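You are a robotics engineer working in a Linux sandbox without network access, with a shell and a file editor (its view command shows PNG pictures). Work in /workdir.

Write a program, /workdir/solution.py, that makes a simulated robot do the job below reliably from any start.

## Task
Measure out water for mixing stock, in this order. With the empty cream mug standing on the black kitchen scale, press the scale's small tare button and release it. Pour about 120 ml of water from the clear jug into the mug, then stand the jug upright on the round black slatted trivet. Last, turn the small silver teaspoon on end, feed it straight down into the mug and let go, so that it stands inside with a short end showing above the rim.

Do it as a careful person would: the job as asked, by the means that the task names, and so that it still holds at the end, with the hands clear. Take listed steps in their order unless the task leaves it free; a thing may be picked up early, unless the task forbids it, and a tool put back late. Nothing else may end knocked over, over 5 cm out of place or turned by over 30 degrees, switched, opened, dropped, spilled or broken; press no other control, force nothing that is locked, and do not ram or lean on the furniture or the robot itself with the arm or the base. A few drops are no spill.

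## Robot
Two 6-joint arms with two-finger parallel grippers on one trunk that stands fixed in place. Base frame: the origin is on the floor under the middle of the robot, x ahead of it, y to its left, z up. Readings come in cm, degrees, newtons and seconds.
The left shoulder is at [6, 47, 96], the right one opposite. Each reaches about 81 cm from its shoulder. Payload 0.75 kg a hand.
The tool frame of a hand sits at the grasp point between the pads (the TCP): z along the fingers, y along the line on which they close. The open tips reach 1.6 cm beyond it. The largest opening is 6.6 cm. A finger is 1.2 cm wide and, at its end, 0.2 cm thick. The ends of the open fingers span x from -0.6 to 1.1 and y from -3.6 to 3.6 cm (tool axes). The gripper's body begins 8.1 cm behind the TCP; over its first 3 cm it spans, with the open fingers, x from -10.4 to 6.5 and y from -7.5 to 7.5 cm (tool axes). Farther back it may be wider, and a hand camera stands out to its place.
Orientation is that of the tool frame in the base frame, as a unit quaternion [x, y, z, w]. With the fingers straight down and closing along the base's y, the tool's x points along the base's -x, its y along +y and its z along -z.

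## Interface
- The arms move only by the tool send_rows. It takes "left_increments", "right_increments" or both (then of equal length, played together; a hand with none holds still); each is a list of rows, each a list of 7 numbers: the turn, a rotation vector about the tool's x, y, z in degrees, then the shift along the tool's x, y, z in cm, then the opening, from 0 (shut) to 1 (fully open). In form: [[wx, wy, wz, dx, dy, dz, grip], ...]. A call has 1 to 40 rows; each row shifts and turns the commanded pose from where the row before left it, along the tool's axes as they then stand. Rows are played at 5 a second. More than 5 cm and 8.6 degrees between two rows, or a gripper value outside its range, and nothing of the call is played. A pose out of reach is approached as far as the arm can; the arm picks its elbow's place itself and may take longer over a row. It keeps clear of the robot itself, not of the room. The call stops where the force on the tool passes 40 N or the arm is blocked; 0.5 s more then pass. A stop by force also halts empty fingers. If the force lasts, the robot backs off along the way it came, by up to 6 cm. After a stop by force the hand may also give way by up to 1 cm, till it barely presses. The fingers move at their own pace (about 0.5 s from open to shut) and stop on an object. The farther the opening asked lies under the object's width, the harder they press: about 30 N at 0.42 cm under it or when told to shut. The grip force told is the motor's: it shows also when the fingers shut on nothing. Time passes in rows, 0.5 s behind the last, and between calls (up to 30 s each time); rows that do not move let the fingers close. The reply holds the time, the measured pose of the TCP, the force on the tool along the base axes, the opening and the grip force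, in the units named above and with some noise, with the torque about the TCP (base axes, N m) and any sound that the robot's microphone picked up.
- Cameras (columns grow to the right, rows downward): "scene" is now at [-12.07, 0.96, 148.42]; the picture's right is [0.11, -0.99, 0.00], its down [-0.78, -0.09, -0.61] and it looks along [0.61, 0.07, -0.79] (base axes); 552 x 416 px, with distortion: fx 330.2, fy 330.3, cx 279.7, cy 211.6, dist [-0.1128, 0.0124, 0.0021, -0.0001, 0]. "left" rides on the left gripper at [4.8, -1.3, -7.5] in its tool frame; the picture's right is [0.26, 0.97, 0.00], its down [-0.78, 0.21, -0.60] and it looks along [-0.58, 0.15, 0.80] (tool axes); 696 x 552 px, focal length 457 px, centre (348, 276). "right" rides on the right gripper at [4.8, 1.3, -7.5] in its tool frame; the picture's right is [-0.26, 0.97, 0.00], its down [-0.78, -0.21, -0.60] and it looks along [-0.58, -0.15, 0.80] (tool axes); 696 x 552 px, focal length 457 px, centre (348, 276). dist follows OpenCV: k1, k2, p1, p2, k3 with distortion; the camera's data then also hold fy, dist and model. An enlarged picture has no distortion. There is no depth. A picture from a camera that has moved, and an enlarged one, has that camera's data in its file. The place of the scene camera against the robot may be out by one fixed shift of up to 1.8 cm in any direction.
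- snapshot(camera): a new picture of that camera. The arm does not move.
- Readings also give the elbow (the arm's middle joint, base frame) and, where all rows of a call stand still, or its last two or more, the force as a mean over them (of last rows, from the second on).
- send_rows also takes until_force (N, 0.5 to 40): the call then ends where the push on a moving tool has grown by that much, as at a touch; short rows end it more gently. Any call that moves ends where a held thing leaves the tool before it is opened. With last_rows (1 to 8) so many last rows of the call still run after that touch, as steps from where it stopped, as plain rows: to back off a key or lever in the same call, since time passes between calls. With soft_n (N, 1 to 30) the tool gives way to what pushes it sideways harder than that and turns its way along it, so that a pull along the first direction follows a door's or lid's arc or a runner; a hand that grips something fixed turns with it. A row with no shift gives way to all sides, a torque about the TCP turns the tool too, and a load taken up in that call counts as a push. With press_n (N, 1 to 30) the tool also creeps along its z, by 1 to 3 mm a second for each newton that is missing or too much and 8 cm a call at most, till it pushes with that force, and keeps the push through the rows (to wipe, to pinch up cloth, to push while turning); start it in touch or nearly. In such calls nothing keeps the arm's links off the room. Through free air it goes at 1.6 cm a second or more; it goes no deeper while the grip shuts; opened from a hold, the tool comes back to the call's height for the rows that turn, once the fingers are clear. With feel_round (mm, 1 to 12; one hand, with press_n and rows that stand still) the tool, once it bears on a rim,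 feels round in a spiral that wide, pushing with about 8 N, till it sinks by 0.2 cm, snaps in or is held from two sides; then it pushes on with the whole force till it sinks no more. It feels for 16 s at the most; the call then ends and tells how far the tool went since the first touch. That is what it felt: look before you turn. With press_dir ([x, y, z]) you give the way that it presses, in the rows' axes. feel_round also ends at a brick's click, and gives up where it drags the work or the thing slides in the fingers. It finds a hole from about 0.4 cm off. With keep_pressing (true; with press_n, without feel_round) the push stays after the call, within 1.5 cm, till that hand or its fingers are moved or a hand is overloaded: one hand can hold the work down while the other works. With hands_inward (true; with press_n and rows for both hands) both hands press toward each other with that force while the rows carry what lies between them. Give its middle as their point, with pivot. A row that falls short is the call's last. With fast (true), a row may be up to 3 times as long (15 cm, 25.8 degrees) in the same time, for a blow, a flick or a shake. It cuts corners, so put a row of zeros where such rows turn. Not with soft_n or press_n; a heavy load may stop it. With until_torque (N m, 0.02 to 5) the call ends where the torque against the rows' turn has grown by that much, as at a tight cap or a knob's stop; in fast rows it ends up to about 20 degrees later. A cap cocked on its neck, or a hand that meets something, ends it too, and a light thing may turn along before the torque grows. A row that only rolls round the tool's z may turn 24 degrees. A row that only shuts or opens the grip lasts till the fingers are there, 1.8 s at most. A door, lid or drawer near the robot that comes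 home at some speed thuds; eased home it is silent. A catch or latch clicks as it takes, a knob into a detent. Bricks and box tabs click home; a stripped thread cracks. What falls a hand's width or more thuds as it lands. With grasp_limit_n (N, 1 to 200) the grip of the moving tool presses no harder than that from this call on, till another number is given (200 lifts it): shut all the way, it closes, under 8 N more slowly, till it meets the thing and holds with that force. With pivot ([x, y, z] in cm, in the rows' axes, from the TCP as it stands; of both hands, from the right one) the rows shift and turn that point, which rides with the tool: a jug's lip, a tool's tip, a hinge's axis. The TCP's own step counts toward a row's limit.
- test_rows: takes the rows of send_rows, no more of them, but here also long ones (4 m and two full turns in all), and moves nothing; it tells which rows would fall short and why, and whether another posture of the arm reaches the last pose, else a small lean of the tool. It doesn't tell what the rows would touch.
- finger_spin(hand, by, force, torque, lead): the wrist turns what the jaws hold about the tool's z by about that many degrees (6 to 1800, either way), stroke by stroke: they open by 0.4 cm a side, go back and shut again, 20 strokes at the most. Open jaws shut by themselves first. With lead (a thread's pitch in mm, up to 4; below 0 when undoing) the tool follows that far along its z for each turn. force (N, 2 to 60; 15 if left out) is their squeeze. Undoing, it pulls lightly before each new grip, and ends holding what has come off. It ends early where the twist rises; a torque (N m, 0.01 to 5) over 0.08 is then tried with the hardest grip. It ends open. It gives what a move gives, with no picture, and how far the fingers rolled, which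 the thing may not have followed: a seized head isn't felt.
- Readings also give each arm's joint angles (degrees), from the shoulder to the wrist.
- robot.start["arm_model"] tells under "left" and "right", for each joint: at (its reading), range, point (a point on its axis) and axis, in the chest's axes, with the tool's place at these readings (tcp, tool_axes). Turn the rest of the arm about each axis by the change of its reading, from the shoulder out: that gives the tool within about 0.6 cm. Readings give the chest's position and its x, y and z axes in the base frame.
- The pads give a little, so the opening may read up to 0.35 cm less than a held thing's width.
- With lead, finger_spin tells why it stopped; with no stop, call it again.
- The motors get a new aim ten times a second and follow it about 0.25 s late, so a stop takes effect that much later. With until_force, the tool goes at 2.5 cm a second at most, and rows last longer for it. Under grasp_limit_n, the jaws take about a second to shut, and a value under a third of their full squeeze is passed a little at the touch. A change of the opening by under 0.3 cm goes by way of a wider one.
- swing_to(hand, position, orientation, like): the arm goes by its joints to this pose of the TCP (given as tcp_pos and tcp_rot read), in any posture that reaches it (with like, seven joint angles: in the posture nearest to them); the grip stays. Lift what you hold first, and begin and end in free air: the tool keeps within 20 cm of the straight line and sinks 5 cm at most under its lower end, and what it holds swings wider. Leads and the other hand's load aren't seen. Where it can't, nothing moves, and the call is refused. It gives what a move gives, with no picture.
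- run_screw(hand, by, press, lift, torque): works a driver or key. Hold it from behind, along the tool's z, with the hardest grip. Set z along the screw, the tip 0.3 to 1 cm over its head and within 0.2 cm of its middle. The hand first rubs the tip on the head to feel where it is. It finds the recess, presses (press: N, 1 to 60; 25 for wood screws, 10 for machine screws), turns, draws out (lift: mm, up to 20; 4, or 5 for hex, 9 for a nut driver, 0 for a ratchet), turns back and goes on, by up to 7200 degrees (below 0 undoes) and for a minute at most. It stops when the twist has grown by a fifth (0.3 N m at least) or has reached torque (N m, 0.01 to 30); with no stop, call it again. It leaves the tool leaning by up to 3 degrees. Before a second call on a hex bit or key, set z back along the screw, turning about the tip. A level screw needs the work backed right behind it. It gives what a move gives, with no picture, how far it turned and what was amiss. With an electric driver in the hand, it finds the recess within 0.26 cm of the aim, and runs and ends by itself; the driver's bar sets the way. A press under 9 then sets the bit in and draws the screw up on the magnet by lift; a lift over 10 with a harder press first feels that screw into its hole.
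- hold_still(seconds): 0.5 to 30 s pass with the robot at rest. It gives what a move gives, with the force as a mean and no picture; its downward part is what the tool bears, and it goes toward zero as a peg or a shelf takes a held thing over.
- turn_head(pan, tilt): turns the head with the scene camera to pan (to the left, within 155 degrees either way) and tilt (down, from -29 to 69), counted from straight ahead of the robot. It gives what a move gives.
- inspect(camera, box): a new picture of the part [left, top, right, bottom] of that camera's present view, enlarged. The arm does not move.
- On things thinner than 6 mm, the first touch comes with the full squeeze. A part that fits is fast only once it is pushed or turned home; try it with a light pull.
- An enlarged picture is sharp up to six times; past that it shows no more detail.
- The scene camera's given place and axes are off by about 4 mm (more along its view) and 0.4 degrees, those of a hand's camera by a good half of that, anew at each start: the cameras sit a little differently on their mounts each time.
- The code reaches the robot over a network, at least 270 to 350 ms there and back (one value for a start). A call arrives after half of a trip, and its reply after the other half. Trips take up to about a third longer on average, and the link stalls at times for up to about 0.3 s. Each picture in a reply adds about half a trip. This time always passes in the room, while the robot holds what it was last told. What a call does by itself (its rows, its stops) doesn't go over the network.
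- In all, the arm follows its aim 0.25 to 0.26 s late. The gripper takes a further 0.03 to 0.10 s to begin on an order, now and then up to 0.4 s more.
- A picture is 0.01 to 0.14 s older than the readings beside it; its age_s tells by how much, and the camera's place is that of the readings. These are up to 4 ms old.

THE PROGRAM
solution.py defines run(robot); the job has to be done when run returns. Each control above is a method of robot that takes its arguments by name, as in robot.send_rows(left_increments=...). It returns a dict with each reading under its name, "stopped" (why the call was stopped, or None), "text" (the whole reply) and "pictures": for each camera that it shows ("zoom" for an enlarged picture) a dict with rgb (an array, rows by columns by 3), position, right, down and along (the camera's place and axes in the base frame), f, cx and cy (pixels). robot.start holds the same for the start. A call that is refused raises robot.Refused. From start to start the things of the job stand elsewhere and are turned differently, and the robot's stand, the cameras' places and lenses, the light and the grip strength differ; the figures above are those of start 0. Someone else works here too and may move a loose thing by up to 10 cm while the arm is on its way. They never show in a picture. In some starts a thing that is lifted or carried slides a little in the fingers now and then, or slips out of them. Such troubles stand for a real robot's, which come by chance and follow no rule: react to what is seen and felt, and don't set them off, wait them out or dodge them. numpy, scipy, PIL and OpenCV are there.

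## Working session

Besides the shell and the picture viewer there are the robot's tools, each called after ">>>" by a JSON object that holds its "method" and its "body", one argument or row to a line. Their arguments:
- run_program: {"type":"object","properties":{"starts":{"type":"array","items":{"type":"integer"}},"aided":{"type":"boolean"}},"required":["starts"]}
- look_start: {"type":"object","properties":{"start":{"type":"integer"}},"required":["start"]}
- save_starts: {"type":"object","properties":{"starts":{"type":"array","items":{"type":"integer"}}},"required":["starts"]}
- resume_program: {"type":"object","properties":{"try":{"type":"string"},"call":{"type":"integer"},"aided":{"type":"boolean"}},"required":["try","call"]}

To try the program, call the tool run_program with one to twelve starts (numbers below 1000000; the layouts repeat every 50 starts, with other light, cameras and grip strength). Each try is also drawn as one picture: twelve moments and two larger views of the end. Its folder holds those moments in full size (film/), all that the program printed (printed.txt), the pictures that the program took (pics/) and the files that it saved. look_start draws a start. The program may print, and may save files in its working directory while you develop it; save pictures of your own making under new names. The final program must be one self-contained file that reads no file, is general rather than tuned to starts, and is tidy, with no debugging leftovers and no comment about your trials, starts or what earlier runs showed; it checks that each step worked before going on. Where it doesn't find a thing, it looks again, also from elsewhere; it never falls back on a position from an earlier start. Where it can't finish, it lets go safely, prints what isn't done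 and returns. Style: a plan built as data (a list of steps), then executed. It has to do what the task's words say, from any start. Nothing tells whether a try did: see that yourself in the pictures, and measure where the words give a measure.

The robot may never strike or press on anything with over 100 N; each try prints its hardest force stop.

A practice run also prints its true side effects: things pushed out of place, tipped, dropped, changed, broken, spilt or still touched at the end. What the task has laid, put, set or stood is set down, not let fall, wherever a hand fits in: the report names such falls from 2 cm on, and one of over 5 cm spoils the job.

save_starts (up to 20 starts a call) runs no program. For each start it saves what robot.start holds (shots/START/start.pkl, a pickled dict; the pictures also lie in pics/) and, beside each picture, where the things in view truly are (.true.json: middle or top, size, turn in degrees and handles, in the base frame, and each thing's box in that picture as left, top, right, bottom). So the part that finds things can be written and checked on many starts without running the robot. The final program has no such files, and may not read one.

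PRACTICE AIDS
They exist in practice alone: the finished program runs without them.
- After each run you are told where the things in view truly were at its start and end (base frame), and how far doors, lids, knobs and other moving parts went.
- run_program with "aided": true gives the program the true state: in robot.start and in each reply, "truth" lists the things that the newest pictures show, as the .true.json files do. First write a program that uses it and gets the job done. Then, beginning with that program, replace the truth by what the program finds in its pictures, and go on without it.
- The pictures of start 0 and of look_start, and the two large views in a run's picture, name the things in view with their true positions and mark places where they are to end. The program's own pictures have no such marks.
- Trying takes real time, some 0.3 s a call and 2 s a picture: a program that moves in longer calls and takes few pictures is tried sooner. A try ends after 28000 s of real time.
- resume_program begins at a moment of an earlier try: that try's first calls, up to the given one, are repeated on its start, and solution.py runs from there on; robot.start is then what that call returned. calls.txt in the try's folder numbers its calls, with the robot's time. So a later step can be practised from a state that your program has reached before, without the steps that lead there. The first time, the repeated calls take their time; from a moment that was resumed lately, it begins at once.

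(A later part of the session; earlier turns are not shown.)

View /workdir/dev/ends067.png

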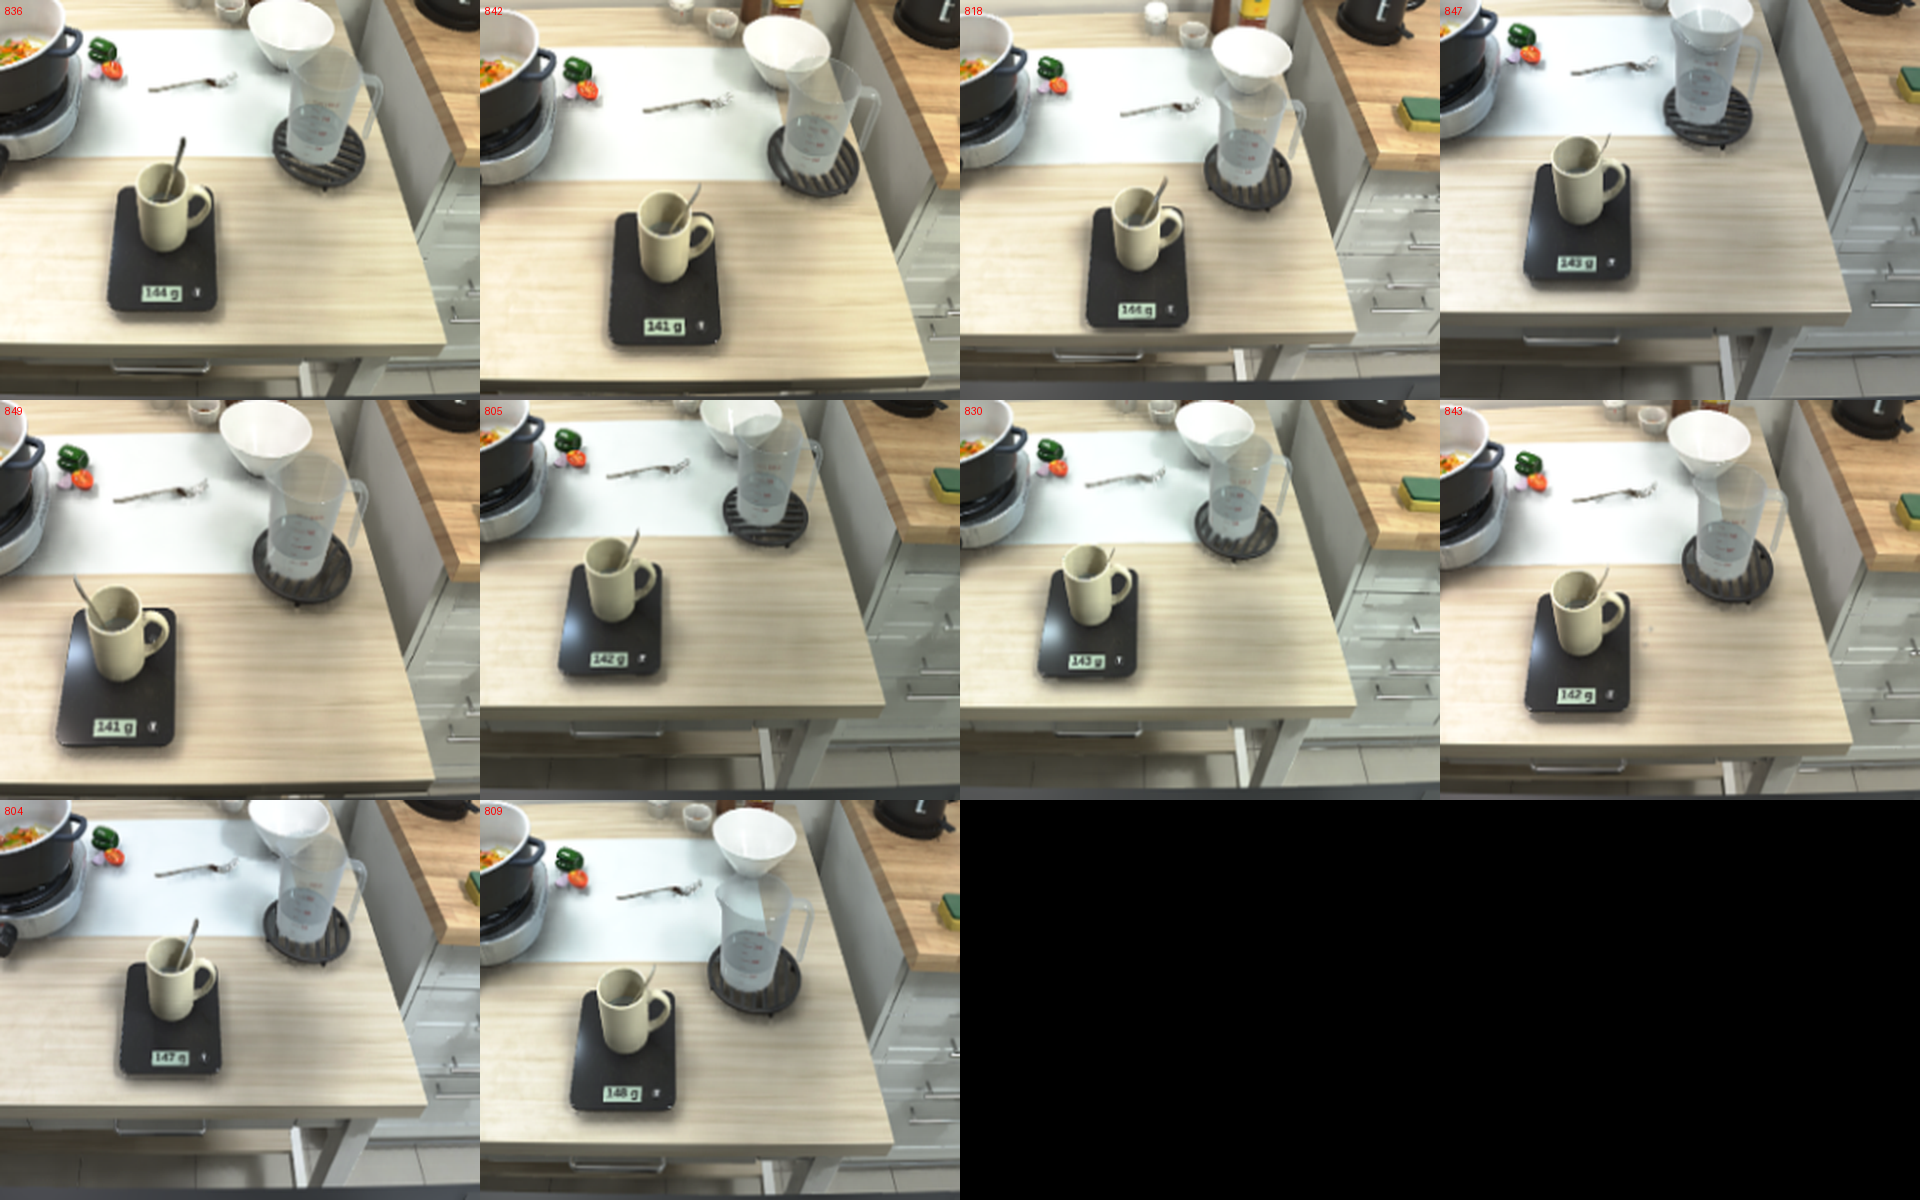

